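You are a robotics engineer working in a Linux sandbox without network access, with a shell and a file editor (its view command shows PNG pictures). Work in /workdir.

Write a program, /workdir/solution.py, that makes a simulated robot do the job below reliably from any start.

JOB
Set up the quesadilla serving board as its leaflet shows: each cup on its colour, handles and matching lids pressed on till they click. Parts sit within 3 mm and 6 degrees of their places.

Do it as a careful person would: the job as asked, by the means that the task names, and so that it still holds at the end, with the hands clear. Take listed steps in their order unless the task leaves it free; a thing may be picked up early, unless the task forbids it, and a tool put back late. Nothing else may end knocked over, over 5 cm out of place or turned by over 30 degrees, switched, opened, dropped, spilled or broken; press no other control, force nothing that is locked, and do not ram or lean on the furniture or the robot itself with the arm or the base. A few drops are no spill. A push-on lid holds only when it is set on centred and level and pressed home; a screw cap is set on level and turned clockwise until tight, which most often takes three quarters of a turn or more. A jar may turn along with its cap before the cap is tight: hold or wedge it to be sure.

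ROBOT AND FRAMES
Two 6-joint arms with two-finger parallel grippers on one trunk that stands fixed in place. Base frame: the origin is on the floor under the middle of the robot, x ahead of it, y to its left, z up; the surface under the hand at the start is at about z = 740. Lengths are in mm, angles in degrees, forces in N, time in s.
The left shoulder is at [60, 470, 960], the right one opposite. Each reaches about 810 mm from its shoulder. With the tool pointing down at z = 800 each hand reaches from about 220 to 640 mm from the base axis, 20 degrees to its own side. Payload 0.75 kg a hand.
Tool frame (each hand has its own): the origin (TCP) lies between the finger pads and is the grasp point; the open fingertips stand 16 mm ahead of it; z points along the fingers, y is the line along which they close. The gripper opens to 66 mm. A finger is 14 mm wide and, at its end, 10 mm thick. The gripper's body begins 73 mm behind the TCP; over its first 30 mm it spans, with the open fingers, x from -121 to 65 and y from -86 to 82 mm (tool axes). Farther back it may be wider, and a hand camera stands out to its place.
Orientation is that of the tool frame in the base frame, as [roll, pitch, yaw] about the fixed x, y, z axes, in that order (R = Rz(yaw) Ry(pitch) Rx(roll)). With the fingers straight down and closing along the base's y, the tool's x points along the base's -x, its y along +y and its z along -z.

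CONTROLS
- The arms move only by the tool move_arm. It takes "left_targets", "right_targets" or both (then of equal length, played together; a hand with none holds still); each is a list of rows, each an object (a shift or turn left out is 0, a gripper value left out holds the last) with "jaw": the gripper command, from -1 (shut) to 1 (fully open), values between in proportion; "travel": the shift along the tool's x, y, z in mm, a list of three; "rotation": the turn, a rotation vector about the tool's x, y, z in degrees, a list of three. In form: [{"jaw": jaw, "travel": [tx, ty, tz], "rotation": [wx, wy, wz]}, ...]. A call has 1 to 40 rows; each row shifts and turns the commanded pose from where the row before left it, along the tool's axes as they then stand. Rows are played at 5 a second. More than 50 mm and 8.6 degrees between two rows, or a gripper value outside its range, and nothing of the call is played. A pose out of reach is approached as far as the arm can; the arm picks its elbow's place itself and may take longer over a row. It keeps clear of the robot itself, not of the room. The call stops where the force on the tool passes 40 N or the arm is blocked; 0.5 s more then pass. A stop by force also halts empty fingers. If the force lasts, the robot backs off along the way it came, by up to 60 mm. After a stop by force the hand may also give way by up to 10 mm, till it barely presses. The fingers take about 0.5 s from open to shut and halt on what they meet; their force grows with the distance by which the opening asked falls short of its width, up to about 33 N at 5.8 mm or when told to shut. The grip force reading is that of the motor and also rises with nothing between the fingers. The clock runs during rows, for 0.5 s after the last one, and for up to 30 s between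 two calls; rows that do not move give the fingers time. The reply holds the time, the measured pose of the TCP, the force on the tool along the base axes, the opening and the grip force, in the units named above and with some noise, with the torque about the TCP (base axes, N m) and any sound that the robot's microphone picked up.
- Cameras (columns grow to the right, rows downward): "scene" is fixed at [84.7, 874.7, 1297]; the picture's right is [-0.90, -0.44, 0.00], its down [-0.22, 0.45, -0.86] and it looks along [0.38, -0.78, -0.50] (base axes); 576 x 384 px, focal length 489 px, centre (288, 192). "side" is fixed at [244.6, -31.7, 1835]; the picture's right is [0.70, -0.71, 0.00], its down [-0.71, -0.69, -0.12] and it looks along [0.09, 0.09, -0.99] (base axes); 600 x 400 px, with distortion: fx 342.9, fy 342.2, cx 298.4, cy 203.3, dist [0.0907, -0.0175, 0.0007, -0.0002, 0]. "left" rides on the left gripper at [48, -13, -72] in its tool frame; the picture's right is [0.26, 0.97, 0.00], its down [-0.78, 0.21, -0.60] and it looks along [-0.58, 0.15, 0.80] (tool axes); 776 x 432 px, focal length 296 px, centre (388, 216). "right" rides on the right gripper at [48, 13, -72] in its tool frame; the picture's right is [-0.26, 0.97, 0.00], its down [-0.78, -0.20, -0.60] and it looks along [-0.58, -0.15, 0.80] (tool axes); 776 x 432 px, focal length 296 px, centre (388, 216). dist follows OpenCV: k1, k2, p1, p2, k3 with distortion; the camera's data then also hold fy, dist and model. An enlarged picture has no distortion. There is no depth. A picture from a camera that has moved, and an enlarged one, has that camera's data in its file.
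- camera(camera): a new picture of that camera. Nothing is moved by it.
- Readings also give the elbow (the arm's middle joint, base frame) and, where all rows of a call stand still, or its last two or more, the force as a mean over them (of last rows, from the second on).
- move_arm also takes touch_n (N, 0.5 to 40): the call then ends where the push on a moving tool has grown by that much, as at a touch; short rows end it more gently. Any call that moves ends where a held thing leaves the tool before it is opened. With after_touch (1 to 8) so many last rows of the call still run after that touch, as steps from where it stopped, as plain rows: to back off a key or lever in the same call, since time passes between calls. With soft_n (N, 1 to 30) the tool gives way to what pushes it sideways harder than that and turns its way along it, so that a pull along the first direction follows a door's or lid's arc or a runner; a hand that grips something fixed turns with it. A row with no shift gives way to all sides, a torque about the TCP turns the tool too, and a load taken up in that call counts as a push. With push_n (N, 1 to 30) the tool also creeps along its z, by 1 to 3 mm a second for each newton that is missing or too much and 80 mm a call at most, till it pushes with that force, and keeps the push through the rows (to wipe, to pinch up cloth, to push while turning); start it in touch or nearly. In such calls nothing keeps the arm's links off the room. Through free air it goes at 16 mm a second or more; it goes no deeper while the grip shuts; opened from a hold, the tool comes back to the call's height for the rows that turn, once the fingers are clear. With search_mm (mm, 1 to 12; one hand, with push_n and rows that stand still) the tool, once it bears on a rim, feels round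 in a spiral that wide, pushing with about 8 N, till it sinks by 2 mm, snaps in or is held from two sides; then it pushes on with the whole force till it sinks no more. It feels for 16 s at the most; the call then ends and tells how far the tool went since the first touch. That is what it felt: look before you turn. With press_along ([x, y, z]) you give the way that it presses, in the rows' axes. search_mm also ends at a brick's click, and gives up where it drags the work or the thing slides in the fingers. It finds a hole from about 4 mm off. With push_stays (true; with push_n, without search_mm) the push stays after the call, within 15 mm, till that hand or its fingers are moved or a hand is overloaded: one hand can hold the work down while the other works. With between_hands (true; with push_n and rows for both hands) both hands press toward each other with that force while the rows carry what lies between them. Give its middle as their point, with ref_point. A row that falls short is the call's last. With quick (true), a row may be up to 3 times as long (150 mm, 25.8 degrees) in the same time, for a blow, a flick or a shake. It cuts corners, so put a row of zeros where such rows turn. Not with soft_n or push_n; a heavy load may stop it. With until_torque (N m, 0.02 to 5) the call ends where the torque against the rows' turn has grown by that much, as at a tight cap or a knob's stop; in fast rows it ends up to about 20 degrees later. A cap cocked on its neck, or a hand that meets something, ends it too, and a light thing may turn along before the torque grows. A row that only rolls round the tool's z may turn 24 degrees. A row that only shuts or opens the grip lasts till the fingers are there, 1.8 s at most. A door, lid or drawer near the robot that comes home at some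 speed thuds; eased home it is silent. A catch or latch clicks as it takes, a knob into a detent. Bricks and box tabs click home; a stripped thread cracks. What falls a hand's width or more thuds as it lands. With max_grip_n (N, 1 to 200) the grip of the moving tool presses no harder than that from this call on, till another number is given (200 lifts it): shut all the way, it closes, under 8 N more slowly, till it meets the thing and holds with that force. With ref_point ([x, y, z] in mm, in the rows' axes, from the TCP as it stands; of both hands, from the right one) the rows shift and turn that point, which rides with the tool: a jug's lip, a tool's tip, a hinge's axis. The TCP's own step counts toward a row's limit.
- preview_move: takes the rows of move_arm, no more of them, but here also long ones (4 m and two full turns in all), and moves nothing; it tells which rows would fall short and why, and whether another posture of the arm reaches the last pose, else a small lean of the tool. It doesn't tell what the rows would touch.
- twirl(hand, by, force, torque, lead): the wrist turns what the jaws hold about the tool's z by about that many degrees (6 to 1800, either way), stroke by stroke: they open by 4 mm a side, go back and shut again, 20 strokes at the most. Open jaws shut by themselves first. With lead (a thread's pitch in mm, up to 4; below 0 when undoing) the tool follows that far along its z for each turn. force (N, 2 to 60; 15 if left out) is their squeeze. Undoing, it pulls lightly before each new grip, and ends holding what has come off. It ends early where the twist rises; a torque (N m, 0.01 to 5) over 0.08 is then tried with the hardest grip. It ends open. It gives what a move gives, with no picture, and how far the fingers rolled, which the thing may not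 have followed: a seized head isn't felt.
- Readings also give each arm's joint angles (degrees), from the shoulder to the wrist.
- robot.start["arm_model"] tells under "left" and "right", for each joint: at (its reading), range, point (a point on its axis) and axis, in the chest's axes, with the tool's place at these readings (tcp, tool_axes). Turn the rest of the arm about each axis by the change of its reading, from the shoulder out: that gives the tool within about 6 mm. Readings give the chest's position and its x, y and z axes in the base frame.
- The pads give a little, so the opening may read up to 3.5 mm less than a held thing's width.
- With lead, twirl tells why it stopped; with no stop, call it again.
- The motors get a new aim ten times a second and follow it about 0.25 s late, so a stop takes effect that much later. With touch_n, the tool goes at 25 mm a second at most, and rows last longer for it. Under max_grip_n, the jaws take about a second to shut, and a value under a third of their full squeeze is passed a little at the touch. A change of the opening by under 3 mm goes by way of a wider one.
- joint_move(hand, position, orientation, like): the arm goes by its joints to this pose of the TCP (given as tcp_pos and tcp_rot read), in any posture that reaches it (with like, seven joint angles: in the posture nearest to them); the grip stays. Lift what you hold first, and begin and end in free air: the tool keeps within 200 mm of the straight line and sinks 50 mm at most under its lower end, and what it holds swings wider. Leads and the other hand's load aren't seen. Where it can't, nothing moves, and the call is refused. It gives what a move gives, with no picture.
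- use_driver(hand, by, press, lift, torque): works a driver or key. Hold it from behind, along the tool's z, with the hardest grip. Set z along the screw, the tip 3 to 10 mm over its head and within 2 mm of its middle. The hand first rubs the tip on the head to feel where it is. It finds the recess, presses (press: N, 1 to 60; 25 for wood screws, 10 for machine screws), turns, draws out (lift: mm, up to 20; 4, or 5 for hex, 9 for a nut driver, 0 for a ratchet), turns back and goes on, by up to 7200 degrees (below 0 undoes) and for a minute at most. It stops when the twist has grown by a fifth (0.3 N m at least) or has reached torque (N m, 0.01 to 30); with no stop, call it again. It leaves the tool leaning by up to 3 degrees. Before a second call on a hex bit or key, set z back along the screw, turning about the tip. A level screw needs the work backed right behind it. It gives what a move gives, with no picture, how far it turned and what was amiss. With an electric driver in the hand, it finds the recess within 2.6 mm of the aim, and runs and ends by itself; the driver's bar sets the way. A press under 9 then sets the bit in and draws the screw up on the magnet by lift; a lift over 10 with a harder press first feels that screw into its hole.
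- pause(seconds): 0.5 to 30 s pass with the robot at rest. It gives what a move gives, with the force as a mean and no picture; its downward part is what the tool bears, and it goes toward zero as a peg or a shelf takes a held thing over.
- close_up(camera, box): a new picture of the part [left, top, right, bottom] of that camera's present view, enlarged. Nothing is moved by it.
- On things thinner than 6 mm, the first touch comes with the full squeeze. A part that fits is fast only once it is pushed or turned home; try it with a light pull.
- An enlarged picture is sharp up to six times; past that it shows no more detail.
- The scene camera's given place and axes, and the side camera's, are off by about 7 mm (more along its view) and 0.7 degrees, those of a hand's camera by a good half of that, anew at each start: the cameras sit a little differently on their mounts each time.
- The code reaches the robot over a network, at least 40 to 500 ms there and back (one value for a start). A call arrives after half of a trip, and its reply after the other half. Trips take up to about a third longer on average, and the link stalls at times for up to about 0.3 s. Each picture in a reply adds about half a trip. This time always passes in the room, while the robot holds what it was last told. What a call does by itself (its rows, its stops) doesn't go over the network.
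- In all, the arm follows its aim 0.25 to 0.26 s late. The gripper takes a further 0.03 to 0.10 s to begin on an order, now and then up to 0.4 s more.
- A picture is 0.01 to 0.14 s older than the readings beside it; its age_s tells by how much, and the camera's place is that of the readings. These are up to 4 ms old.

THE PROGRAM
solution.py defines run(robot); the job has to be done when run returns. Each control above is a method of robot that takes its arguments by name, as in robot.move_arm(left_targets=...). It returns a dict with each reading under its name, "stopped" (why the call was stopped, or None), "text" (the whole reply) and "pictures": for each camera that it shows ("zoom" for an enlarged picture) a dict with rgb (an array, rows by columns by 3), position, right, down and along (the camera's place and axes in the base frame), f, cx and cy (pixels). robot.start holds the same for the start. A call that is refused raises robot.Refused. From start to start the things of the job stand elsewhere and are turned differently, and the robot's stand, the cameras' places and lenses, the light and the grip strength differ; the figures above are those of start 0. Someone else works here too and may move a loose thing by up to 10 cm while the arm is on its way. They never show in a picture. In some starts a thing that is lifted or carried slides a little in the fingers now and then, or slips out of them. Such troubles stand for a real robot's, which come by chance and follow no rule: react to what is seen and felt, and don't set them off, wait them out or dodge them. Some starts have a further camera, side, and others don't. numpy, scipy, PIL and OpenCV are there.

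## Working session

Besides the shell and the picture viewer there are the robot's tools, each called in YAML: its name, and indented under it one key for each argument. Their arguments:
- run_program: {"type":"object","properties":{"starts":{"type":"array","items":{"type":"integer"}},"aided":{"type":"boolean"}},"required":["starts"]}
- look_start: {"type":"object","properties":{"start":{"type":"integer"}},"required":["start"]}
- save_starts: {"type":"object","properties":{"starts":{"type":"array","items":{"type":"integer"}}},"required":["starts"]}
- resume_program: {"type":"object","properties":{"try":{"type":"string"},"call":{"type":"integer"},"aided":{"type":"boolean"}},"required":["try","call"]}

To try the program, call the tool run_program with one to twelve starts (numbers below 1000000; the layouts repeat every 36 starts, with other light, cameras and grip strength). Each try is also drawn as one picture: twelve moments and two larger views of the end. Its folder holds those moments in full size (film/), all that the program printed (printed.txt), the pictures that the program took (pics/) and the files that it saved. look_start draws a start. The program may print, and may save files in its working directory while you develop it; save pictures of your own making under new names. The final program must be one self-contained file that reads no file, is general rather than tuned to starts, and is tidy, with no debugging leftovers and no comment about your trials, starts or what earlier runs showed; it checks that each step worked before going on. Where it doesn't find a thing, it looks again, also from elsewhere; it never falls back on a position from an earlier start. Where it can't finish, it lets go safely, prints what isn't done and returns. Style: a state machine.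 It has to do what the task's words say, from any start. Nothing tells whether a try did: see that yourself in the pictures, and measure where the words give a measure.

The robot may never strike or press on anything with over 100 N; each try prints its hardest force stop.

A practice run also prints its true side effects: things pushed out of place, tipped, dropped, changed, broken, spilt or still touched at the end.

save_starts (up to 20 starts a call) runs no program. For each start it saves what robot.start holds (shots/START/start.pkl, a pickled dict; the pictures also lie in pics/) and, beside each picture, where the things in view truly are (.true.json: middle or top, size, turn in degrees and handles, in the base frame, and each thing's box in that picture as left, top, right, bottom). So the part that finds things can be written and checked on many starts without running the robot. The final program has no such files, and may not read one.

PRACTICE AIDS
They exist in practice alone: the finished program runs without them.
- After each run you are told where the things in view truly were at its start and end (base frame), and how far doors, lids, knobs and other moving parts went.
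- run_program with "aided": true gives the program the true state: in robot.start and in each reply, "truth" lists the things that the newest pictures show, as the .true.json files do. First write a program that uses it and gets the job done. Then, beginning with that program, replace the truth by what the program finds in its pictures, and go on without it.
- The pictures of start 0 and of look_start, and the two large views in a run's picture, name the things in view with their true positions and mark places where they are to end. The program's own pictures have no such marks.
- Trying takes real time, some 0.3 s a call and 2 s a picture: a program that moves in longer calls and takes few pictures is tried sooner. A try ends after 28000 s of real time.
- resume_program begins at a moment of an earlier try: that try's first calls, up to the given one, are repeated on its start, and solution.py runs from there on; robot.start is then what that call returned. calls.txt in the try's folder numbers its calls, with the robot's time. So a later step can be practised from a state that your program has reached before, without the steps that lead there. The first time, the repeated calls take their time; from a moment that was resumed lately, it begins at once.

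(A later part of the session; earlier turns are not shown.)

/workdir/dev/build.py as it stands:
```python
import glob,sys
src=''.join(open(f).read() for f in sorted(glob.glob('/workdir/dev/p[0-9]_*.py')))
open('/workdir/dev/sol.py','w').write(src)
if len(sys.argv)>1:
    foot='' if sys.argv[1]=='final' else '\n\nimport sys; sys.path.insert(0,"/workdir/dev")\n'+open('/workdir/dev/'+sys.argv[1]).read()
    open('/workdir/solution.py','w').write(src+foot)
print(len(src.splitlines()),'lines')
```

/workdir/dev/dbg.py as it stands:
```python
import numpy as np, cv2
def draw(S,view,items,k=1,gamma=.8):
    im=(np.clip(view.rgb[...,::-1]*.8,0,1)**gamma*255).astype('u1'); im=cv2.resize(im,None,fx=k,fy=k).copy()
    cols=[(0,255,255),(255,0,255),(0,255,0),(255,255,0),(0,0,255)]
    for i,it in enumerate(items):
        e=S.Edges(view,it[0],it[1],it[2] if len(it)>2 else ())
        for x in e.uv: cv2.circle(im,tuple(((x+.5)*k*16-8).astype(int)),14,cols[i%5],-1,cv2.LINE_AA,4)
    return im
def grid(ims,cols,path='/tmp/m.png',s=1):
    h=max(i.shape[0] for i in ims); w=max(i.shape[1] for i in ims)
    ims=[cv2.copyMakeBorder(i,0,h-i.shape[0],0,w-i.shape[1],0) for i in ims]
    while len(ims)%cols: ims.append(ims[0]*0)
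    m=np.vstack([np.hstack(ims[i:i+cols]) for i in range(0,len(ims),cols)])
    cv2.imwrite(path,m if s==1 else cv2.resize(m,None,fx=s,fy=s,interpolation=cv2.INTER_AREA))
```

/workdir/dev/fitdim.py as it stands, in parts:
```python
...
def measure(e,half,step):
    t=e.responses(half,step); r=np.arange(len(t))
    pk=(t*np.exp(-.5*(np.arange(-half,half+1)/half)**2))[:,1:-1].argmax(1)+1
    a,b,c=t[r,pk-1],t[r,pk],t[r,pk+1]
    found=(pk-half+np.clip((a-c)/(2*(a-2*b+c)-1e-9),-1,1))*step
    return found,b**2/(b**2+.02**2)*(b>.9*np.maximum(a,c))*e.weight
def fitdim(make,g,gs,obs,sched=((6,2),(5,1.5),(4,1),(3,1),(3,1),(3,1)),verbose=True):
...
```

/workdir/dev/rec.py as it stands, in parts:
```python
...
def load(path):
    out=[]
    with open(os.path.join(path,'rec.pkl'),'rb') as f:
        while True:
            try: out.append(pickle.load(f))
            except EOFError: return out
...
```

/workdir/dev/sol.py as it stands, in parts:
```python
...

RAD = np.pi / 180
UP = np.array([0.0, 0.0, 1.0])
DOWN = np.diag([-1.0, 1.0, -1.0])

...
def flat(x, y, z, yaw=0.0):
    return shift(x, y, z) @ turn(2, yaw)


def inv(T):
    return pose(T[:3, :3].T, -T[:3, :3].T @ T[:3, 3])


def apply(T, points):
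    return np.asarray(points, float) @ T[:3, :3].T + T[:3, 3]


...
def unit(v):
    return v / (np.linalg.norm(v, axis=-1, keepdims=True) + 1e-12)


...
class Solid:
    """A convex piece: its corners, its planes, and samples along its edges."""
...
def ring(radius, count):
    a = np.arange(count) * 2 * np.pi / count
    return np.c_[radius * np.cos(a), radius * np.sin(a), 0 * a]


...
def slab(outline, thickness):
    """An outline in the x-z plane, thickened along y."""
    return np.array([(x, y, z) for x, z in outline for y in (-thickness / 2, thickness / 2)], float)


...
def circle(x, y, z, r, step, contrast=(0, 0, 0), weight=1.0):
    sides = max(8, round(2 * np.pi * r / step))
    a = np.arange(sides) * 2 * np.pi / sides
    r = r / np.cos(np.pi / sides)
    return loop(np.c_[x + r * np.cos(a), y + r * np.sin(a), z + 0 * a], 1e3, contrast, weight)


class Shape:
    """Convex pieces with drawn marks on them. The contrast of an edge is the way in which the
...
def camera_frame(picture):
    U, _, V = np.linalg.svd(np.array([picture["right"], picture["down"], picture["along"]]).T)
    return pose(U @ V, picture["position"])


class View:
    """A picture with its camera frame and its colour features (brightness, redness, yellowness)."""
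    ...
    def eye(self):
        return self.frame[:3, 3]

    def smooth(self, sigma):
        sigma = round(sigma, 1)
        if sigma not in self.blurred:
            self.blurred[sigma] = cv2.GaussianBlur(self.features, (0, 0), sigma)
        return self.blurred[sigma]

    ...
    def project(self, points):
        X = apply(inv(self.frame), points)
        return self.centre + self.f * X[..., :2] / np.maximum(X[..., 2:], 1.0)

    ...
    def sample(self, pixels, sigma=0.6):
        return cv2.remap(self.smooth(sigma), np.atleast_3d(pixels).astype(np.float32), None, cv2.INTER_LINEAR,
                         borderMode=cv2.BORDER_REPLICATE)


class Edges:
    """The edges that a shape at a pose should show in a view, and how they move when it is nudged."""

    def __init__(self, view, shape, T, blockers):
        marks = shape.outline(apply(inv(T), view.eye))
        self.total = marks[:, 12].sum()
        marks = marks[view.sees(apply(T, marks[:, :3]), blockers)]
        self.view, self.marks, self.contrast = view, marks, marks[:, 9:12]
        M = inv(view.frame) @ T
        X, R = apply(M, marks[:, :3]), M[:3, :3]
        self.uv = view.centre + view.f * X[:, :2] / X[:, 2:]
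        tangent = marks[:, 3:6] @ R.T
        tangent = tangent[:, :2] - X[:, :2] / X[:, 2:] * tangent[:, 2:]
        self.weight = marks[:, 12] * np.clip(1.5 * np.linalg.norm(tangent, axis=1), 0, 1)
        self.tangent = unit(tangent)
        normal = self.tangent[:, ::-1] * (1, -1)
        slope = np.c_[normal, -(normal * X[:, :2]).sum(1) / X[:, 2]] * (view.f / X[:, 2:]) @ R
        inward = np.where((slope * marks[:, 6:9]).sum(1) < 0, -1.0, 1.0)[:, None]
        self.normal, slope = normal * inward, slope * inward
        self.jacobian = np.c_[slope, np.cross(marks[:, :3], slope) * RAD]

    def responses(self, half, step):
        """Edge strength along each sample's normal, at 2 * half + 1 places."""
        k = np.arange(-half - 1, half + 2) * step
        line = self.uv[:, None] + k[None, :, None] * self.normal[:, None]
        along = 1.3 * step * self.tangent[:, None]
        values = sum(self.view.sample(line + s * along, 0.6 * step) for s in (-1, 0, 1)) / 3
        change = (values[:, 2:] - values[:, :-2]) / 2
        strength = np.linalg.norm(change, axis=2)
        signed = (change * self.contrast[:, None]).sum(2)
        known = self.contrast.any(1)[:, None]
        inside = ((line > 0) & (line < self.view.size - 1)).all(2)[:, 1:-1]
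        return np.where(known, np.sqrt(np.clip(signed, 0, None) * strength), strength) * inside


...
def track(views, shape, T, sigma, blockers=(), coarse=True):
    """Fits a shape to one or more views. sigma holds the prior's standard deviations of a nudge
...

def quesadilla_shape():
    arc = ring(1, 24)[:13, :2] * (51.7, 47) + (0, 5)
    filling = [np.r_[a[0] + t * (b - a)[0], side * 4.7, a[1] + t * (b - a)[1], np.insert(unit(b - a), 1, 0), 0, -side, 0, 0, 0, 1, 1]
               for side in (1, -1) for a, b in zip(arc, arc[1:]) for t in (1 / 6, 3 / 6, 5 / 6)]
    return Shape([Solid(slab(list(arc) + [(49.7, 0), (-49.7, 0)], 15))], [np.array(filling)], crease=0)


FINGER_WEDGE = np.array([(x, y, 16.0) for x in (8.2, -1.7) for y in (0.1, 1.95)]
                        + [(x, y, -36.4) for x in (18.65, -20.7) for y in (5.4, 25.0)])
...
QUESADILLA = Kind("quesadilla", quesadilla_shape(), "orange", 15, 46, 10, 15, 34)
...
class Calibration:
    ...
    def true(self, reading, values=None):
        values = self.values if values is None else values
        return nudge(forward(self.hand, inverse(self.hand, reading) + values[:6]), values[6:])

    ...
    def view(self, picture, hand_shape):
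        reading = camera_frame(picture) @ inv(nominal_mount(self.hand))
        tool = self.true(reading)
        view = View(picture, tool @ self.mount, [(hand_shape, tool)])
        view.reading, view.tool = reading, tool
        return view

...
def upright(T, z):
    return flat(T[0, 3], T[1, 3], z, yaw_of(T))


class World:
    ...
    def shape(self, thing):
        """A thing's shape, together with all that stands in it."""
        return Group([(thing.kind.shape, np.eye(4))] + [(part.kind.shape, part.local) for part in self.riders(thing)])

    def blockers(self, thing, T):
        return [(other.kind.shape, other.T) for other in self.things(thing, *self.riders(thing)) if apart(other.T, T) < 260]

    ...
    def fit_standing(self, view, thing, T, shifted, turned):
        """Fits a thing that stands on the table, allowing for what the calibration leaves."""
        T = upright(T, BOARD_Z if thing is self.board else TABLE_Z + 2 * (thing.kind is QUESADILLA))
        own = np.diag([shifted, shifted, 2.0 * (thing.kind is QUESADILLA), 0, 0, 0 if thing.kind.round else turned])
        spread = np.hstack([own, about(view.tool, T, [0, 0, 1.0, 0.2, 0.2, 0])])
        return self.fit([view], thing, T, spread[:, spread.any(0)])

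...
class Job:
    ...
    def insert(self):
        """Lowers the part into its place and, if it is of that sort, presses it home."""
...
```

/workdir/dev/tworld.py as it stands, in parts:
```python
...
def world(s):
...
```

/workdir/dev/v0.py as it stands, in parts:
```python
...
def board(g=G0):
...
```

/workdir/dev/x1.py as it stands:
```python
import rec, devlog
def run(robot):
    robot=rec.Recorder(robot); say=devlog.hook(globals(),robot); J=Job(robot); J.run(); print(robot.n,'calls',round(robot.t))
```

View /tmp/m.png

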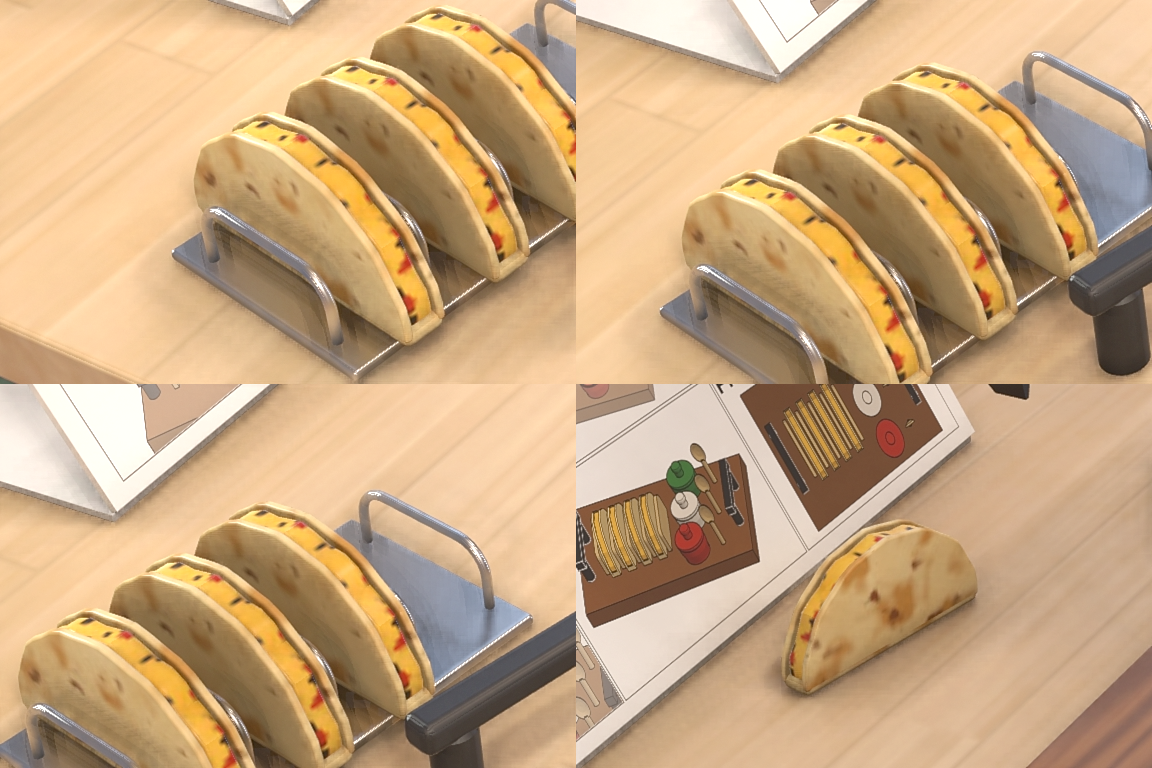

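```bash
cd /workdir/dev; python - <<'E'
import pickle,cv2,dbg,numpy as np,sol as S
from sol import *
Z=pickle.load(open('/workdir/runs/014_start0/z.pkl','rb')); ims=[]
for i in (0,3):
    t,p=Z[i]
    v=S.View(p,S.camera_frame(p)); T=S.flat(*t['centre'][:2],t['foot_top_z'][0],t['yaw']+90)
    side=np.sign(S.apply(S.inv(T),v.eye)[1])
    for s in (side,-side):
        zz,xx=np.mgrid[75:-25:-1/4.5,-70:70:1/4.5]
        uv=v.project(apply(T,np.stack([xx,s*6.3+0*xx,zz],-1))).astype('f4')
        im=cv2.remap(p['rgb'][...,::-1].copy(),uv,None,cv2.INTER_CUBIC)
        for g in range(-70,71,10): im[:,int((g+70)*4.5)%im.shape[1]]//=2
        for g in range(-20,71,10): im[int((75-g)*4.5)]//=2
        ims.append(im)
dbg.grid(ims,2)
E
```

```text
(no output)
```

View /tmp/m.png

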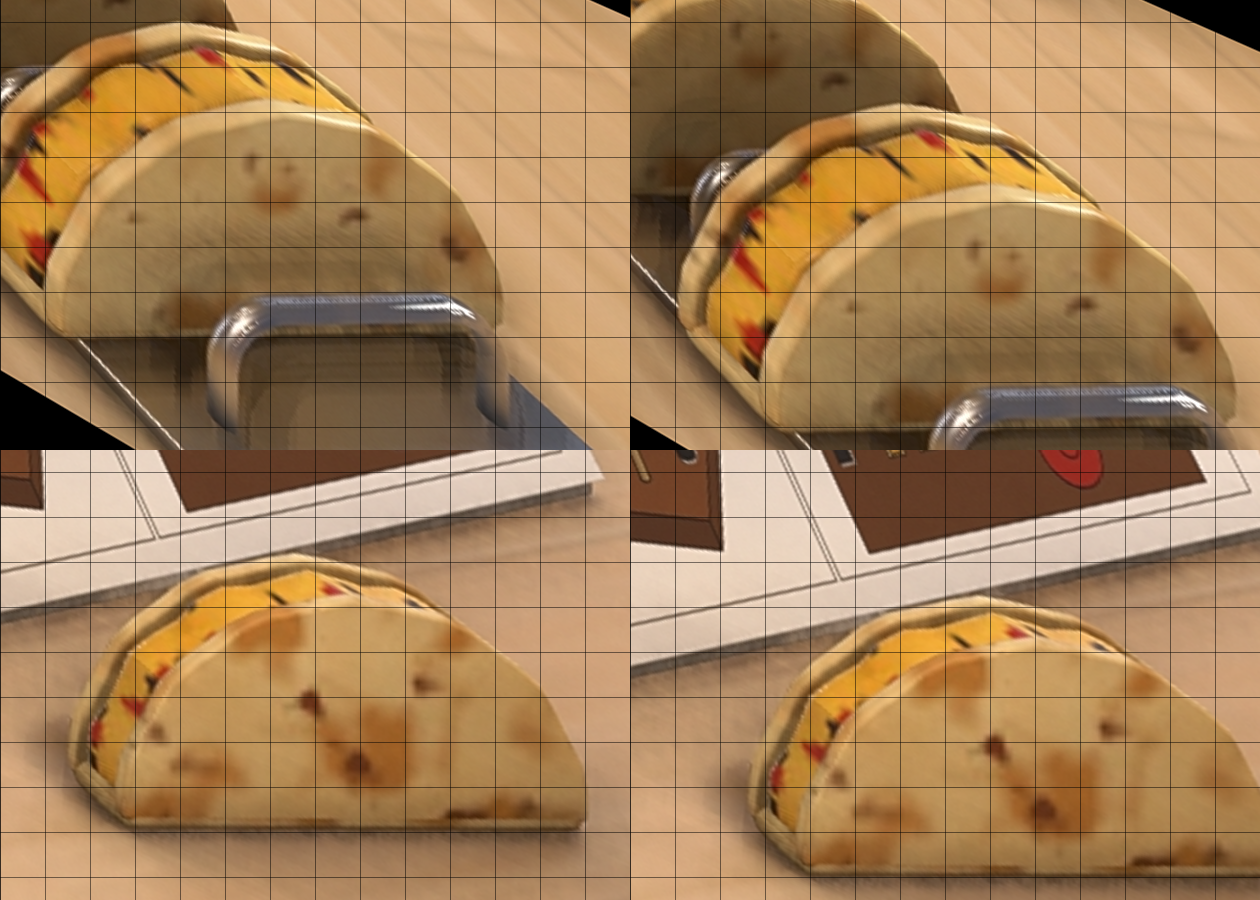

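```bash
cd /workdir/dev; cat > q3.py <<'E'
import sol as S, snaps, numpy as np, cv2, dbg
from fitdim import fitdim
from sol import *
np.set_printoptions(suppress=True,precision=1,linewidth=200)
R=snaps.Run('/workdir/runs/013_start9')
print([ (k, list(c[2].get('pictures',{}))) for k,c in zip(range(9),R.calls[:9])],[c[0] for c in R.calls[:9]])
def make(g,arg):
    arc = ring(1, 32)[:17, :2] * (g['a'], g['b']) 
    arc2 = ring(1, 32)[:17, :2] * (g['a']-g['r'], g['b']-g['r']) 
    filling = [np.r_[a[0] + t * (b - a)[0], side * g['f'], a[1] + t * (b - a)[1], np.insert(unit(b - a), 1, 0), 0, -side, 0, 0, 0, 1, 1]
               for side in (1, -1) for a, b in zip(arc2, arc2[1:]) for t in (1 / 6, 3 / 6, 5 / 6)]
    s=Shape([Solid(slab(list(arc), 2*g['t']))], [np.array(filling)], crease=0)
    return s
obs=[]
def add(ns,part,z):
    W,allt=R.world(R.by[ns[0]]); t=allt[part]
    vs=[(R.view(R.by[n]),0) for n in ns]
    obs.append(dict(views=vs,T=upright(t.T,z),sigma=[3,3,.4,0,0,2],blockers=W.blockers(t,t.T),ns=ns))
qs=[x for x in R.snaps if x['part']>=0 and x['things'][x['part']][0]=='quesadilla' and x['state']=='APPROACH']
for i in range(0,len(qs),2):
    a,b=qs[i],qs[i+1]; z=744 if 600<a['things'][a['part']][1][0,3]<630 else 740
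    add([b['n'],a['n']],a['part'],z)
for i,ns in ((0,(21,23)),(1,(21,)),(3,(7,))):
    obs[i]['views']+=[(R.view(R.by[n]),0) for n in ns]; obs[i]['ns']+=ns
for x in R.snaps:
    if x['part']>=0 and x['things'][x['part']][0]=='quesadilla' and x['state']=='CHECK':
        add([x['n']],x['part'],764); obs[-1]['sigma']=[4,2,.4,0,0,2]
g=fitdim(make,dict(a=50.8,b=49,t=7.4,f=4.8,r=0),dict(a=1,b=1,t=1,f=1),obs)
for o in obs: print(o['ns'],o['fit'][:3,3],o['d'])
old=QUESADILLA.shape
for name,sh in (('old',old),('fit',make(g,0)),('50.7/49.3',make({**g,'a':50.7,'b':49.3},0)),('50/49',make({**g,'a':50,'b':49},0))):
    out=[]
    for o in obs:
        for (v,_),n in zip(o['views'],o['ns']):
            f=track([v],sh,o['fit'],[3,3,.5,0,0,2],o['blockers']); out.append('%d:%.2f/%.1f'%(n,f.support,(f.T-o['fit'])[:2,3]@o['fit'][:2,0]*np.sign(o['fit'][:2,0]@(o['fit'][:2,3]-v.eye[:2]))))
    print(name,' '.join(out))
E
python q3.py
```

```text
[(0, ['scene', 'right', 'left', 'side']), (1, []), (2, []), (3, []), (4, []), (5, ['left']), (6, []), (7, ['left']), (8, [])] ['start', 'joint_move', 'joint_move', 'move_arm', 'move_arm', 'camera', 'move_arm', 'camera', 'move_arm']
{'a': 50.72, 'b': 46.64, 't': 6.78, 'f': 4.95} rms 1.80 in 0.77
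{'a': 50.75, 'b': 47.35, 't': 7.23, 'f': 4.9} rms 1.12 in 0.74
{'a': 51.01, 'b': 47.3, 't': 7.49, 'f': 4.82} rms 0.57 in 0.77
{'a': 51.07, 'b': 47.39, 't': 7.51, 'f': 4.83} rms 0.44 in 0.77
{'a': 51.06, 'b': 47.43, 't': 7.51, 'f': 4.82} rms 0.44 in 0.77
{'a': 50.99, 'b': 47.45, 't': 7.51, 'f': 4.82} rms 0.44 in 0.77
sd {'a': 0.16, 'b': 0.27, 't': 0.03, 'f': 0.02}
[650, 648, 21, 23] [510.3 322.7 739.9] [-2.1 -0.2 -0.1 -0.  -0.  -0.3]
[676, 674, 21] [621.8 286.7 743.3] [-1.7  0.4 -0.7 -0.  -0.  -0.5]
[758, 756] [617.9 252.6 744. ] [-1.5 -0.   0.   0.   0.  -0.3]
[784, 782, 7] [667.7  64.7 740.1] [ 1.5 -0.   0.1  0.   0.   0.5]
[672] [423.6  56.9 764.1] [-1.1  0.3  0.1  0.  -0.   0.3]
[754] [424.3  87.1 764.1] [-1.   1.3  0.1  0.  -0.   0.5]
[780] [425.4 114.  764.1] [ 0.1 -1.   0.1  0.   0.   0.1]
old 650:0.58/-2.8 648:0.68/-2.6 21:0.63/-2.8 23:0.43/-0.2 676:0.65/-3.3 674:0.67/-3.8 21:0.78/-2.9 758:0.57/-3.8 756:0.72/-3.7 784:0.47/-3.2 782:0.50/0.7 7:0.50/1.2 672:0.89/-2.1 754:0.89/-2.4 780:0.83/-3.3
fit 650:0.72/0.6 648:0.69/-0.1 21:0.64/-0.5 23:0.54/0.0 676:0.82/-0.0 674:0.79/-0.3 21:0.84/0.1 758:0.82/0.3 756:0.81/-0.1 784:0.69/0.3 782:0.77/-1.3 7:0.70/2.8 672:0.91/-0.1 754:0.88/-0.4 780:0.86/-0.1
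50.7/49.3 650:0.70/0.1 648:0.69/-0.1 21:0.65/-0.9 23:0.58/-0.0 676:0.79/-0.4 674:0.74/-0.6 21:0.87/-0.3 758:0.77/-0.4 756:0.80/-0.5 784:0.70/-0.6 782:0.77/-2.1 7:0.67/1.8 672:0.91/0.0 754:0.89/-0.4 780:0.86/-0.3
50/49 650:0.72/0.6 648:0.69/0.3 21:0.67/-0.8 23:0.54/0.5 676:0.79/0.0 674:0.74/0.0 21:0.86/-0.1 758:0.78/0.0 756:0.80/0.1 784:0.72/-0.4 782:0.80/-1.6 7:0.67/1.5 672:0.88/0.3 754:0.88/0.2 780:0.86/0.3
```

```bash
cd /workdir/runs/013_start9; grep -v -e ' spot ' -e max_grip log.txt | awk '/===== divider/{c++} c==2' | cut -c1-230 | head -40; echo; grep -v -e ' spot ' -e max_grip log.txt | awk '/===== spoon/{c++} c==1' | cut -c1-230 | head -60
```

```text
169 ===== divider from [430.6 412.5 744.9] to [-25.0   0.0]  left cost 0.0 lean 0 tip 0
170 move l 1 [422.5  43.0 864.7] err [-0.6 -0.7 -5.9] 0.5 Fz -3.4 op 65.9 
172 move l 13 [433.9 412.2 855.9] err [ 2.0 -0.3  1.3] 0.4 Fz 2.4 op 65.9 
173 fit 49 rack sup 0.79 seen 305 share 0.31 d [-0.0 -0.2 -2.0 -0.0 -0.0 -0.1] at [428.3 352.6 738.0]
174 move l 3 [433.8 412.5 817.0] err [ 0.3 -0.5  0.6] 0.3 Fz 3.5 op 65.9 
175 fit 50 rack sup 0.74 seen 287 share 0.29 d [ 0.4  0.0 -1.8 -0.0 -0.1 -0.1] at [428.3 352.2 738.2]
175 -- GRASP
176 move l 4 [433.9 412.1 805.1] err [-0.3 -0.0  1.7] 0.4 Fz 2.7 op 17.5 
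177 move l 3 [433.9 412.0 790.1] err [-0.1 -0.3  0.4] 0.5 Fz 2.1 op 17.5 
178 move l 3 [433.9 412.0 785.1] err [-0.6 -0.4  0.1] 0.3 Fz 1.3 op 17.5 
180 move l 3 [434.4 412.4 793.1] err [ 0.2  0.0 -1.7] 0.1 Fz -3.9 op 4.5 
181 move l 5 [434.4 412.4 830.1] err [ 0.6  1.0 -2.5] 0.4 Fz -4.0 op 4.5 
182 fit 51 divider sup 0.60 seen 56 share 0.38 d [-0.2 -0.4  3.4 -0.8 -0.5  0.3] at [432.0 413.0 790.1]
182 fit 52 divider sup 0.71 seen 55 share 0.37 d [-0.6 -0.8  7.0  0.2  0.3  0.1] at [431.6 412.6 793.7]
182 -- ALIGN
183 move l 17 [428.9  75.1 845.3] err [-1.7  0.5 -3.1] 0.3 Fz 1.1 op 4.5 
184 fit 53 divider sup 0.75 seen 58 share 0.39 d [ 0.4  0.3 -1.7  1.0 -0.5 -0.1] at [424.1  75.1 806.3]
184 fit 54 divider sup 0.82 seen 53 share 0.36 d [ 1.0  0.7 -6.2 -0.2 -1.7 -0.1] at [424.8  75.6 801.8]
184 fit 55 board sup 0.69 seen 365 share 0.44 d [-0.2 -0.2  0.0 -0.1  0.3 -0.1] at [425.1  49.5 764.0]
185 move l 4 [428.6  75.6 810.8] err [ 1.0  1.3 -0.9] 0.4 Fz 2.6 op 4.5 
186 fit 56 divider sup 0.76 seen 58 share 0.39 d [ 0.3  0.0 -1.9 -0.5 -0.6 -0.2] at [426.8  76.1 772.2]
186 fit 57 divider sup 0.86 seen 52 share 0.35 d [ 0.7  0.3 -4.9 -1.2 -1.5 -0.1] at [427.2  76.4 769.2]
186 fit 58 board sup 0.67 seen 257 share 0.31 d [ 0.3  0.0  0.1  0.0  0.2 -0.0] at [425.2  49.2 764.1]
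187 move l 3 [428.9  74.2 809.8] err [-1.4  0.0  0.1] 0.1 Fz 0.0 op 4.5 
187 -- INSERT
188 move l 2 [428.9  74.2 806.8] err [ 1.4 -0.0  0.2] 0.1 Fz 1.2 op 4.5 
189 move l 1 [428.9  74.2 806.8] err [-0.1 -0.8 -1.1] 0.2 Fz 1.4 op 4.5 
190 move l 3 [428.9  74.2 801.3] err [-0.5 -0.3  1.0] 0.2 Fz 3.5 op 4.5 
191 move l 4 [428.9  74.2 791.8] err [-0.5 -0.0  2.5] 0.1 Fz 2.3 op 4.5 
191 -- RELEASE height 1.5 off [-0.6 -0.1]
193 move l 3 [428.2  74.1 801.5] err [-1.3  1.1  2.7] 0.1 Fz -3.0 op 12.7 
194 move l 4 [428.2  74.1 825.5] err [ 0.7 -1.2  5.1] 0.3 Fz -2.4 op 12.7 
195 move l 3 [429.6  73.8 863.4] err [ 0.5 -0.9  4.6] 0.3 Fz -3.5 op 66.1 
195 -- CHECK
196 fit 59 board sup 0.73 seen 506 share 0.58 d [-0.2  0.2  0.3 -0.1  0.1  0.1] at [425.3  49.5 764.3]
196 fit 60 divider sup 0.86 seen 78 share 0.55 d [-2.0 -0.3 -0.8 -0.4 -0.2  0.1] at [423.6  74.2 751.6]

491 ===== spoon from [344.1 305.4 744.1] to [105.0  63.0]  left cost 4.8 lean 40 tip 0
492 move r 1 [399.5 -19.0 877.1] err [-0.0  0.2  3.9] 0.4 Fz -2.5 op 66.1 
494 move r 16 [ 340.0 -500.0 1030.0] err [-1.3  1.0  4.6] 0.2 Fz -3.0 op 66.1 
495 move l 21 [342.8 264.4 875.0] err [-1.9  1.4  0.5] 0.4 Fz 1.9 op 66.0 
496 fit 194 rack sup 0.79 seen 494 share 0.72 d [-1.7 -0.0 -0.9 -0.0 -0.1  0.1] at [425.7 354.5 739.1]
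497 move l 3 [343.7 287.2 843.8] err [-2.2  0.1  2.5] 0.5 Fz 2.0 op 66.0 
498 fit 195 rack sup 0.71 seen 467 share 0.68 d [-0.1  0.0 -1.0 -0.0 -0.1 -0.0] at [425.7 354.6 739.0]
498 -- GRASP
499 move l 4 [343.9 293.8 834.1] err [ 0.5 -0.4  1.5] 0.7 Fz 1.8 op 18.8 
500 move l 3 [344.0 298.9 821.0] err [ 0.6 -0.8  0.4] 0.7 Fz 2.2 op 18.8 
501 move l 3 [344.0 298.9 816.0] err [ 0.3 -0.5  0.2] 0.7 Fz 1.8 op 18.8 
503 move l 3 [344.6 298.8 824.1] err [-1.0  1.8 -1.0] 0.3 Fz -2.5 op 3.7 
504 move l 5 [344.6 298.8 861.1] err [-0.6  0.8 -1.7] 0.3 Fz -3.3 op 3.7 
505 fit 196 spoon sup 0.43 seen 24 share 0.25 d [-0.1 -0.3 -1.2  0.2  0.3 -0.2] at [344.4 308.3 785.3]
505 fit 197 spoon sup 0.46 seen 22 share 0.23 d [ 0.9  0.1 -6.1  0.2 -1.4 -0.1] at [344.7 307.2 780.4]
505 -- ALIGN
506 move l 37 [487.1 -49.3 891.0] err [-92.2 219.1  28.1] 114.6 Fz 0.3 op 3.7 left hand out of reach, approached as far as the arm can: row 15 (row 15: joint 5 at its end (1 is at the shoulder); short by 7.0 mm and 3.0 degrees)
507 fit 198 spoon sup 0.54 seen 24 share 0.24 d [-0.5 -0.4 -0.1 -0.4  0.5  0.0] at [386.0 173.2 844.8]
507 fit 199 spoon sup 0.50 seen 25 share 0.25 d [-0.1 -0.2 -0.0 -0.1  0.0  0.1] at [386.5 173.3 844.8]
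507 fit 200 board sup 0.98 seen 14 share 0.01 d [ 0.8  0.6  0.0  0.0 -0.0 -0.3] at [425.3  46.4 764.0]
510 move l 72 [487.3 -50.3 849.5] err [-143.2   78.6   27.0] 42.7 Fz 1.2 op 3.7 
511 fit 201 spoon sup 0.63 seen 25 share 0.24 d [-0.4 -0.2  0.1 -0.1  0.2  0.3] at [338.7  21.3 802.2]
511 fit 202 spoon sup 0.59 seen 25 share 0.25 d [-2.9 -0.3  0.1 -0.2  2.1  0.2] at [337.1  19.4 802.2]
511 fit 203 board sup 0.86 seen 196 share 0.14 d [ 0.8  0.3  0.4 -0.0 -0.0 -0.2] at [425.6  45.6 764.4]
513 move l 71 [487.2 -51.2 843.7] err [-145.2   81.2   31.1] 42.8 Fz 0.4 op 3.7 
513 -- INSERT
515 move l 72 [487.2 -51.2 840.7] err [-145.6   81.9   31.3] 42.6 Fz 0.7 op 3.7 
517 move l 72 [487.2 -51.2 840.7] err [-145.6   81.3   32.4] 42.9 Fz 0.5 op 3.7 
519 move l 72 [487.2 -51.2 840.7] err [-145.0   81.1   31.8] 42.8 Fz 1.3 op 3.7 
521 move l 72 [487.2 -51.2 840.7] err [-144.8   81.3   33.3] 42.9 Fz 0.3 op 3.7 
523 move l 72 [487.2 -51.2 840.7] err [-145.4   81.3   32.3] 42.9 Fz 0.2 op 3.7 
527 move l 144 [487.2 -51.2 835.2] err [-145.1   79.5   32.8] 43.2 Fz 1.1 op 3.7 
528 play push_n=10 search_mm=3 [344.8  22.2 836.3] op 3.8 grip 32.8 F [-4.3  4.4 11.0] the left went: [2.7, -2.2, -0.7]
528 !! INSERT: the spoon does not go down into its place
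528 -- RECOVER
530 move l 3 [344.7  22.2 844.3] err [-1.4  1.6 -6.4] 0.7 Fz -3.2 op 3.7 
531 move l 5 [344.7  22.2 876.3] err [-2.7  2.8 -9.9] 1.0 Fz -3.0 op 3.7 
531 -- ALIGN
532 move l 2 [342.0  25.0 922.3] err [ -0.3   3.5 -10.3] 1.1 Fz -2.0 op 3.7 
534 move l 12 [487.2 -51.2 890.5] err [-0.1 -1.0 -3.2] 0.5 Fz 1.4 op 3.7 
535 fit 204 spoon sup 0.53 seen 24 share 0.24 d [ 1.3 -0.5 -0.2 -0.4 -0.3  0.2] at [488.3 -59.5 812.9]
535 fit 205 spoon sup 0.53 seen 23 share 0.23 d [ 0.4 -0.7 -0.3 -0.6  0.5  0.3] at [488.5 -60.4 812.9]
535 fit 206 board sup 0.90 seen 93 share 0.07 d [-1.3 -0.9  0.1  0.0  0.0  0.3] at [424.7  47.0 764.1]
536 move l 5 [487.0 -50.5 849.5] err [-0.4  1.0 -1.7] 0.5 Fz 2.6 op 3.7 
537 fit 207 spoon sup 0.55 seen 24 share 0.24 d [-0.1  0.2  0.1  0.2 -0.1 -0.2] at [486.6 -56.6 773.2]
537 fit 208 spoon sup 0.51 seen 24 share 0.24 d [-0.9  0.0  0.0  0.0  0.6 -0.0] at [486.8 -57.3 773.1]
537 fit 209 board sup 0.84 seen 132 share 0.10 d [-0.1  0.1  0.2  0.0  0.0 -0.1] at [424.8  47.0 764.2]
538 move l 2 [486.9 -50.3 843.6] err [ 0.6  0.5 -1.2] 0.4 Fz 2.2 op 3.7 
538 -- INSERT
539 move l 1 [486.9 -50.3 840.6] err [ 0.1  0.9 -0.5] 0.5 Fz 2.0 op 3.7 
540 move l 4 [486.9 -50.3 835.1] err [-0.3  1.7  1.3] 0.6 Fz 3.3 op 3.7 
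541 move l 5 [486.9 -50.3 823.6] err [ 2.3 -1.0 12.2] 0.6 Fz 8.7 op 3.7 
542 play push_n=10 search_mm=3 [489.2 -52.2 819.7] op 3.7 grip 33.0 F [-6.1  4.0  1.4] the left went: [0.1, -0.7, -16.1] | stopped in row 3 (left hand): sank
542 -- RELEASE height -4.3 off [ 2.2 -5.8]
544 move l 3 [489.6 -52.4 827.9] err [-1.2  1.7  6.2] 0.4 Fz -1.8 op 12.6 
545 move l 4 [489.6 -52.4 851.9] err [2.8 0.9 7.9] 0.2 Fz -3.6 op 12.6 
546 move l 3 [489.8 -19.0 877.1] err [ 2.7 -0.1  5.8] 0.6 Fz -1.5 op 66.0 
546 -- CHECK
547 fit 210 board sup 0.60 seen 720 share 0.53 d [ 0.3  0.5 -0.2 -0.0 -0.0 -0.1] at [425.4  46.7 763.8]
547 fit 211 spoon sup 0.58 seen 76 share 0.81 d [ 1.8  0.1 -0.1  0.9 -0.6  0.8] at [487.6 -56.8 749.8]
```

```bash
cd /workdir/runs/013_start9; grep -e '=====' -e 'play push' -e '!!' -e 'RELEASE' -e heard -e 'out of reach' log.txt | cut -c1-210 | head -64; python - <<'E'
import sys; sys.path.insert(0,'/workdir/dev')
import rec
L=rec.load('.'); print([ (j['range']) for j in L[0][2]['arm_model']['left']['joints']] if 'joints' in L[0][2]['arm_model']['left'] else L[0][2]['arm_model']['left'])
C=[c for c in L if not isinstance(c[2],str)]
print(C[506][2]['text'],C[506][2]['stopped'])
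E
```

```text
48 ===== handle from [636.6 133.3 738.9] to [-143.0    0.0]  left cost 6.5 lean 40 tip 0
69 play push_n=14 search_mm=3 [424.7 191.1 804.4] op 12.7 grip 32.5 F [-1.8 -0.6  0.3] the left went: [0.7, -0.5, -0.9] | heard: snap | stopped in row 3 (left hand): sank
69 -- RELEASE height 0.2 off [1.6 0.1]
74 ===== handle from [ 632.5 -134.9  739.7] to [143.0   0.0]  right cost 8.8 lean 16 tip 20
98 play push_n=14 search_mm=3 [427.4 -82.2 804.6] op 12.5 grip 32.8 F [1.1 1.1 3.7] the right went: [1.6, 6.5, -10.0] | stopped in row 3 (right hand): sank
99 play push_n=26 [435.0 -74.2 803.7] op 12.6 grip 32.7 F [-7.7 -9.1 25.4] 
99 !! INSERT: the handle did not click
116 play push_n=14 search_mm=3 [424.9 -93.3 804.0] op 12.6 grip 33.6 F [-3.8 -2.8  7.2] the right went: [0.2, -0.5, -0.8] | heard: snap | stopped in row 3 (right hand): sank
116 -- RELEASE height -0.2 off [ 2.7 -0.3]
121 ===== divider from [426.5 293.7 745.2] to [4.0 0.0]  left cost 0.3 lean 8 tip 0
147 play push_n=10 search_mm=3 [433.9  43.4 804.6] op 4.6 grip 32.8 F [ 7.9 -8.0  9.0] the left went: [2.5, 2.3, -0.7]
147 !! INSERT: the divider does not go down into its place
164 play push_n=10 search_mm=3 [428.1  44.1 792.3] op 4.7 grip 33.1 F [-8.5  8.7 11.4] the left went: [-2.1, 0.6, -1.8]
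164 -- RELEASE height -3.6 off [0.3 0.6]
169 ===== divider from [430.6 412.5 744.9] to [-25.0   0.0]  left cost 0.0 lean 0 tip 0
191 -- RELEASE height 1.5 off [-0.6 -0.1]
196 ===== divider from [429.4 382.1 744.2] to [-54.0   0.0]  left cost 0.0 lean 0 tip 0
218 play push_n=10 search_mm=3 [429.4 104.2 792.1] op 4.5 grip 33.1 F [ 0.9  1.0 10.7] the left went: [-1.0, 1.7, -0.9]
218 -- RELEASE height -0.8 off [ 0.8 -0.1]
223 ===== divider from [428.5 351.9 743.9] to [-83.0   0.0]  left cost 0.0 lean 0 tip 0
245 play push_n=10 search_mm=3 [427.7 132.8 792.3] op 4.8 grip 32.5 F [-8.8  8.4 10.6] the left went: [-4.4, 1.5, -1.1]
245 -- RELEASE height -3.8 off [-4.6  1.3]
250 ===== divider from [426.8 322.3 744.3] to [-112.0    0.0]  left cost 0.0 lean 0 tip 0
271 play push_n=10 search_mm=3 [426.0 157.8 793.3] op 4.7 grip 33.1 F [ 1.8 -0.4  6.0] the left went: [-3.4, 0.9, -11.8] | stopped in row 3 (left hand): sank
271 -- RELEASE height -1.6 off [-0.7 -1.1]
276 ===== red cup from [ 474.0 -161.1  739.0] to [ 54.0 -63.0]  right cost 0.1 lean 8 tip 0
298 -- RELEASE height 0.4 off [0.4 0.0]
303 ===== white cup from [ 722.0 -187.5  739.3] to [54.0  0.0]  right cost 5.5 lean 40 tip 0
311 !! GRASP: the hand does not get to the white cup
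314 ===== white cup from [ 723.8 -185.6  738.4] to [54.0  0.0]  right cost 5.8 lean 40 tip 0
324 !! GRASP: the hand does not get to the white cup
327 ===== white cup from [ 723.0 -185.4  739.0] to [54.0  0.0]  right cost 5.8 lean 40 tip 0
353 play push_n=6 search_mm=3 [422.8  -8.3 792.5] op 50.3 grip 18.1 F [ 3.9 10.7  5.9] the right went: [1.6, -1.9, -0.9]
353 -- RELEASE height -0.1 off [5.1 0.3]
358 ===== green cup from [ 391.8 -213.6  739.6] to [54.0 63.0]  right cost 1.3 lean 24 tip 0
380 -- RELEASE height 0.9 off [-0.2 -0.2]
385 ===== red lid from [ 576.8 -322.3  740.3] to [ 54.0 -63.0]  right cost 0.1 lean 8 tip 0
404 play push_n=14 search_mm=3 [364.0  -6.6 811.6] op 16.1 grip 32.8 F [-0.6 -1.6  3.0] the right went: [0.4, 0.6, -1.2] | heard: snap | stopped in row 3 (right hand): sank
404 -- RELEASE height 2.1 off [0.9 1.0]
409 ===== green lid from [ 479.2 -290.9  740.5] to [54.0 63.0]  right cost 1.5 lean 24 tip 0
430 play push_n=14 search_mm=3 [488.6  -4.7 813.8] op 16.3 grip 32.7 F [-4.1 -4.3  4.7] the right went: [0.3, 0.4, -0.5] | heard: snap | stopped in row 3 (right hand): sank
430 -- RELEASE height 1.8 off [1.1 2.1]
435 ===== white lid from [ 375.9 -304.6  740.5] to [54.0  0.0]  right cost 1.0 lean 16 tip 0
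452 !! ALIGN: the board is not where it was
472 play push_n=14 search_mm=3 [424.8  -6.7 815.3] op 16.4 grip 33.2 F [ 2.2  1.4 13.7] the right went: [0.2, 0.0, -1.1]
473 play push_n=26 [429.5  -0.9 816.4] op 16.4 grip 32.4 F [-5.0 -8.4 24.5] 
473 !! INSERT: the white lid did not click
486 play push_n=14 search_mm=3 [423.1  -6.9 811.8] op 16.4 grip 32.9 F [-2.8 -3.6  5.9] the right went: [0.9, -0.8, -3.4] | heard: snap | stopped in row 3 (right hand): sank
486 -- RELEASE height 0.8 off [2.2 1.7]
491 ===== spoon from [344.1 305.4 744.1] to [105.0  63.0]  left cost 4.8 lean 40 tip 0
506 move l 37 [487.1 -49.3 891.0] err [-92.2 219.1  28.1] 114.6 Fz 0.3 op 3.7 left hand out of reach, approached as far as the arm can: row 15 (row 15: joint 5 at its end (1 is at the shoulder); short by 7.0 mm
528 play push_n=10 search_mm=3 [344.8  22.2 836.3] op 3.8 grip 32.8 F [-4.3  4.4 11.0] the left went: [2.7, -2.2, -0.7]
528 !! INSERT: the spoon does not go down into its place
542 play push_n=10 search_mm=3 [489.2 -52.2 819.7] op 3.7 grip 33.0 F [-6.1  4.0  1.4] the left went: [0.1, -0.7, -16.1] | stopped in row 3 (left hand): sank
542 -- RELEASE height -4.3 off [ 2.2 -5.8]
547 ===== spoon from [345.8 357.1 743.1] to [105.0   0.0]  left cost 2.3 lean 32 tip 0
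571 -- RELEASE height -0.9 off [0.3 0.6]
576 ===== spoon from [347.9 409.2 742.8] to [105.0 -63.0]  left cost 1.5 lean 16 tip 0
591 !! ALIGN: the board is not where it was
612 play push_n=10 search_mm=3 [369.8 -73.0 842.5] op 3.7 grip 33.4 F [ 2.6 -3.3 13.3] the left went: [2.7, -3.6, -1.6]
612 !! INSERT: the spoon does not go down into its place
621 !! ALIGN: the board is not where it was
641 -- RELEASE height 1.7 off [-0.5 -0.4]
646 ===== quesadilla from [509.3 321.5 741.0] to [-10.5   0.0]  left cost 0.5 lean 0 tip 0
{'at': [36.58, 14.57, 0.0, 80.75, 0.02, 85.46, 36.39], 'range': [[-175.0, 175.0], [-104.0, 70.0], [0.0, 0.0], [2.0, 178.0], [-175.0, 175.0], [-105.0, 126.0], [-175.0, 175.0]], 'point': [[60.0, 470.0, -48.0], [60.0, 470.0, 0.0], [60.0, 470.0, 0.0], [166.9, 390.7, 275.4], [326.8, 272.0, 256.8], [406.8, 212.7, 247.5], [405.6, 213.5, 142.8]], 'axis': [[0.0, 0.0, -1.0], [0.5959, 0.8031, 0.0], [0.0, 0.0, 0.0], [0.5959, 0.8031, 0.0], [-0.7996, 0.5933, 0.0928], [0.5959, 0.8031, -0.0004], [0.0113, -0.0079, 0.9999]], 'slides': [False, False, False, False, False, False, False], 'tcp': [404.6, 214.3, 47.8], 'tool_axes': [[-0.9999, 0.0023, 0.0105], [0.0024, 1.0, 0.0079], [-0.0105, 0.0079, -0.9999]]}
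time_s: 914.0
left_tcp_pos: [394.1, 178.8, 928.3]
left_tcp_rot: [-177.8, -41.9, 155.9]
left_contact_force: [-4.3, 3.7, 0.3]
left_ft_torque: [0.05, 0.04, -0.03]
left_opening: 3.7
left_grip_force: 33.5
left_joint angles: [36.4, 51.2, 0.0, 43.4, 12.7, 125.5, 16.7]
left_elbow: [279.1, 310.1, 1100.5]
left hand out of reach, approached as far as the arm can: row 15 (row 15: joint 5 at its end (1 is at the shoulder); short by 7.0 mm and 3.0 degrees)
right_tcp_pos: [344.9, -493.3, 1036.3]
right_tcp_rot: [178.2, 1.9, 173.6]
right_contact_force: [-0.8, 0.4, 0.8]
right_ft_torque: [0.01, -0.07, -0.01]
right_opening: 66.1
right_grip_force: 0.1
right_joint angles: [-5.9, -14.9, 0.0, 110.5, 1.8, 82.5, 0.2]
right_elbow: [43.0, -466.9, 1265.3]
left joints allow a turn about the tool's z of: [190.0, -150.0]
chest position: [-0.1, -0.3, 960.1]
chest axes: [[1.0, 0.0, 0.0], [0.0, 1.0, 0.0], [0.0, 0.0, 1.0]] None
```

```bash
cd /workdir/dev; python - <<'E'
import re
s=open('p2_shapes.py').read()
a=s.index('def quesadilla_shape'); b=s.index('FINGER_WEDGE =')
s=s[:a]+'''def quesadilla_shape():
    arc = ring(1, 32)[:17, :2] * (50.8, 49.2)
    filling = [np.r_[a[0] + t * (b - a)[0], side * 4.8, a[1] + t * (b - a)[1], np.insert(unit(b - a), 1, 0), 0, -side, 0, 0, 0, 1, 1]
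               for side in (1, -1) for a, b in zip(arc, arc[1:]) for t in (1 / 6, 3 / 6, 5 / 6)]
    return Shape([Solid(slab(arc, 15))], [np.array(filling)], crease=0)


'''+s[b:]
open('p2_shapes.py','w').write(s)
s=open('p1_geom.py').read()
s=s.replace('''    """The edges that a shape at a pose should show in a view, and how they move when it is nudged."""
''','''    """The edges that a shape at a pose should show in a view, and how they move when it is nudged.
    They are measured in grains: pixels, or more than that where a pixel is finer than the shapes are true."""
''')
s=s.replace('''        self.normal, slope = normal * inward, slope * inward
''','''        grain = np.clip(GRAIN * view.f / X[:, 2:], 1, 2.4)
        self.normal, slope = normal * inward * grain, slope * inward / grain
        self.tangent, self.blur = self.tangent * grain, 0.6 * np.median(grain) if len(X) else 0.6
''')
s=s.replace("self.view.sample(line + s * along, 0.6 * step)","self.view.sample(line + s * along, self.blur * step)")
s=s.replace("RAD = np.pi / 180\n","RAD = np.pi / 180\nGRAIN = 0.6\n")
s=s.replace("sigma = round(sigma, 1)\n","sigma = round(sigma * 5) / 5\n")
open('p1_geom.py','w').write(s)
E
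python build.py x1.py; cat > b1.py <<'E'
import sol as S, snaps, numpy as np, cv2, dbg,sys
from sol import *
np.set_printoptions(suppress=True,precision=2,linewidth=200)
R=snaps.Run('/workdir/runs/013_start9'); rng=np.random.default_rng(1)
X=[x for x in R.snaps if x['state'] in('ALIGN','INSERT','CHECK') and x['things'][0][1] is not None][::2]
for G in (0.0,0.6,0.8):
    S.GRAIN=G; tr=[];fa=[]
    for x in X:
        W,allt=R.world(x); v=R.view(x)
        f=W.fit_standing(v,W.board,W.board.T,2,1); tr.append(f.support)
        for k in range(2):
            a=rng.uniform(0,6.28); r=rng.uniform(15,90); T0=W.board.T
            g=W.fit_standing(v,W.board,T0@flat(r*np.cos(a),r*np.sin(a),0,rng.normal()*3),3,2); fa.append(g.support)
    print(G,'true',np.array(tr)); print('   false',np.percentile(fa,[10,50,75,90,95,100]))
E
time python b1.py
```

```text
1546 lines
0.0 true [0.99 0.86 0.65 0.64 0.71 0.71 0.7  0.67 0.69 0.64 0.65 0.61 0.62 0.67 0.62 0.58 0.6  0.55 0.51 0.56 0.47 0.61 0.6  0.57 0.86 0.84 0.7  0.59 0.45 0.46 0.44 0.46 0.58 0.49 0.5  0.33 0.49 0.53 0.43
 0.5  0.52 0.52 0.51]
   false [0.14 0.22 0.28 0.32 0.36 0.99]
0.6 true [0.99 0.87 0.73 0.72 0.75 0.75 0.74 0.77 0.74 0.7  0.73 0.67 0.65 0.7  0.67 0.63 0.75 0.59 0.52 0.69 0.53 0.64 0.65 0.59 0.88 0.85 0.7  0.61 0.51 0.51 0.49 0.5  0.61 0.58 0.52 0.44 0.55 0.55 0.5
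 0.55 0.54 0.56 0.54]
   false [0.13 0.24 0.31 0.42 0.49 0.95]
0.8 true [0.99 0.91 0.79 0.79 0.82 0.81 0.8  0.8  0.78 0.74 0.76 0.7  0.69 0.71 0.7  0.65 0.76 0.64 0.55 0.71 0.56 0.69 0.69 0.63 0.9  0.88 0.74 0.65 0.55 0.54 0.54 0.54 0.67 0.66 0.58 0.5  0.63 0.61 0.56
 0.63 0.6  0.61 0.57]
   false [0.15 0.26 0.34 0.4  0.44 0.61]
real	2m18.818s
user	3m33.711s
sys	0m1.262s
```

```bash
cd /workdir/dev; sed -i 's/^GRAIN = 0.6/GRAIN = 0.75/' p1_geom.py; python build.py x1.py; cat >> dbg.py <<'E'
def agree(S,view,shape,T,blockers=(),k=1):
    from fitdim import measure
    im=draw(S,view,[],k); e=S.Edges(view,shape,T,blockers); f,w=measure(e,3,1.0); a=w/np.maximum(e.weight,1e-6)/(1+(f/1.35)**2)**2
    for x,q,ww in zip(e.uv,a,e.weight):
        if ww>.15: cv2.circle(im,tuple(((x+.5)*k*16-8).astype(int)),int(12+14*ww),(0,255,0) if q>.6 else (0,255,255) if q>.25 else (255,0,255),-1,cv2.LINE_AA,4)
    return im
E
cat > b2.py <<'E'
import sol as S, snaps, numpy as np, cv2, dbg,sys
from sol import *
R=snaps.Run('/workdir/runs/013_start9'); ims=[]
for n in (452,487+4,621,692):
    x=R.by[n]; W,allt=R.world(x); v=R.view(x)
    f=W.fit_standing(v,W.board,W.board.T,2,1); print(n,f.support,f.seen)
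    ims.append(dbg.agree(S,v,W.shape(W.board),f.T,W.blockers(W.board,f.T)))
dbg.grid(ims,2)
E
python b2.py
```

```text
1546 lines
452 0.5173587237132062 341.63983158160363
491 0.6194537593547023 811.5289143365753
621 0.5301622325644995 456.948871648019
692 0.4889984821898247 669.2895291878502
```

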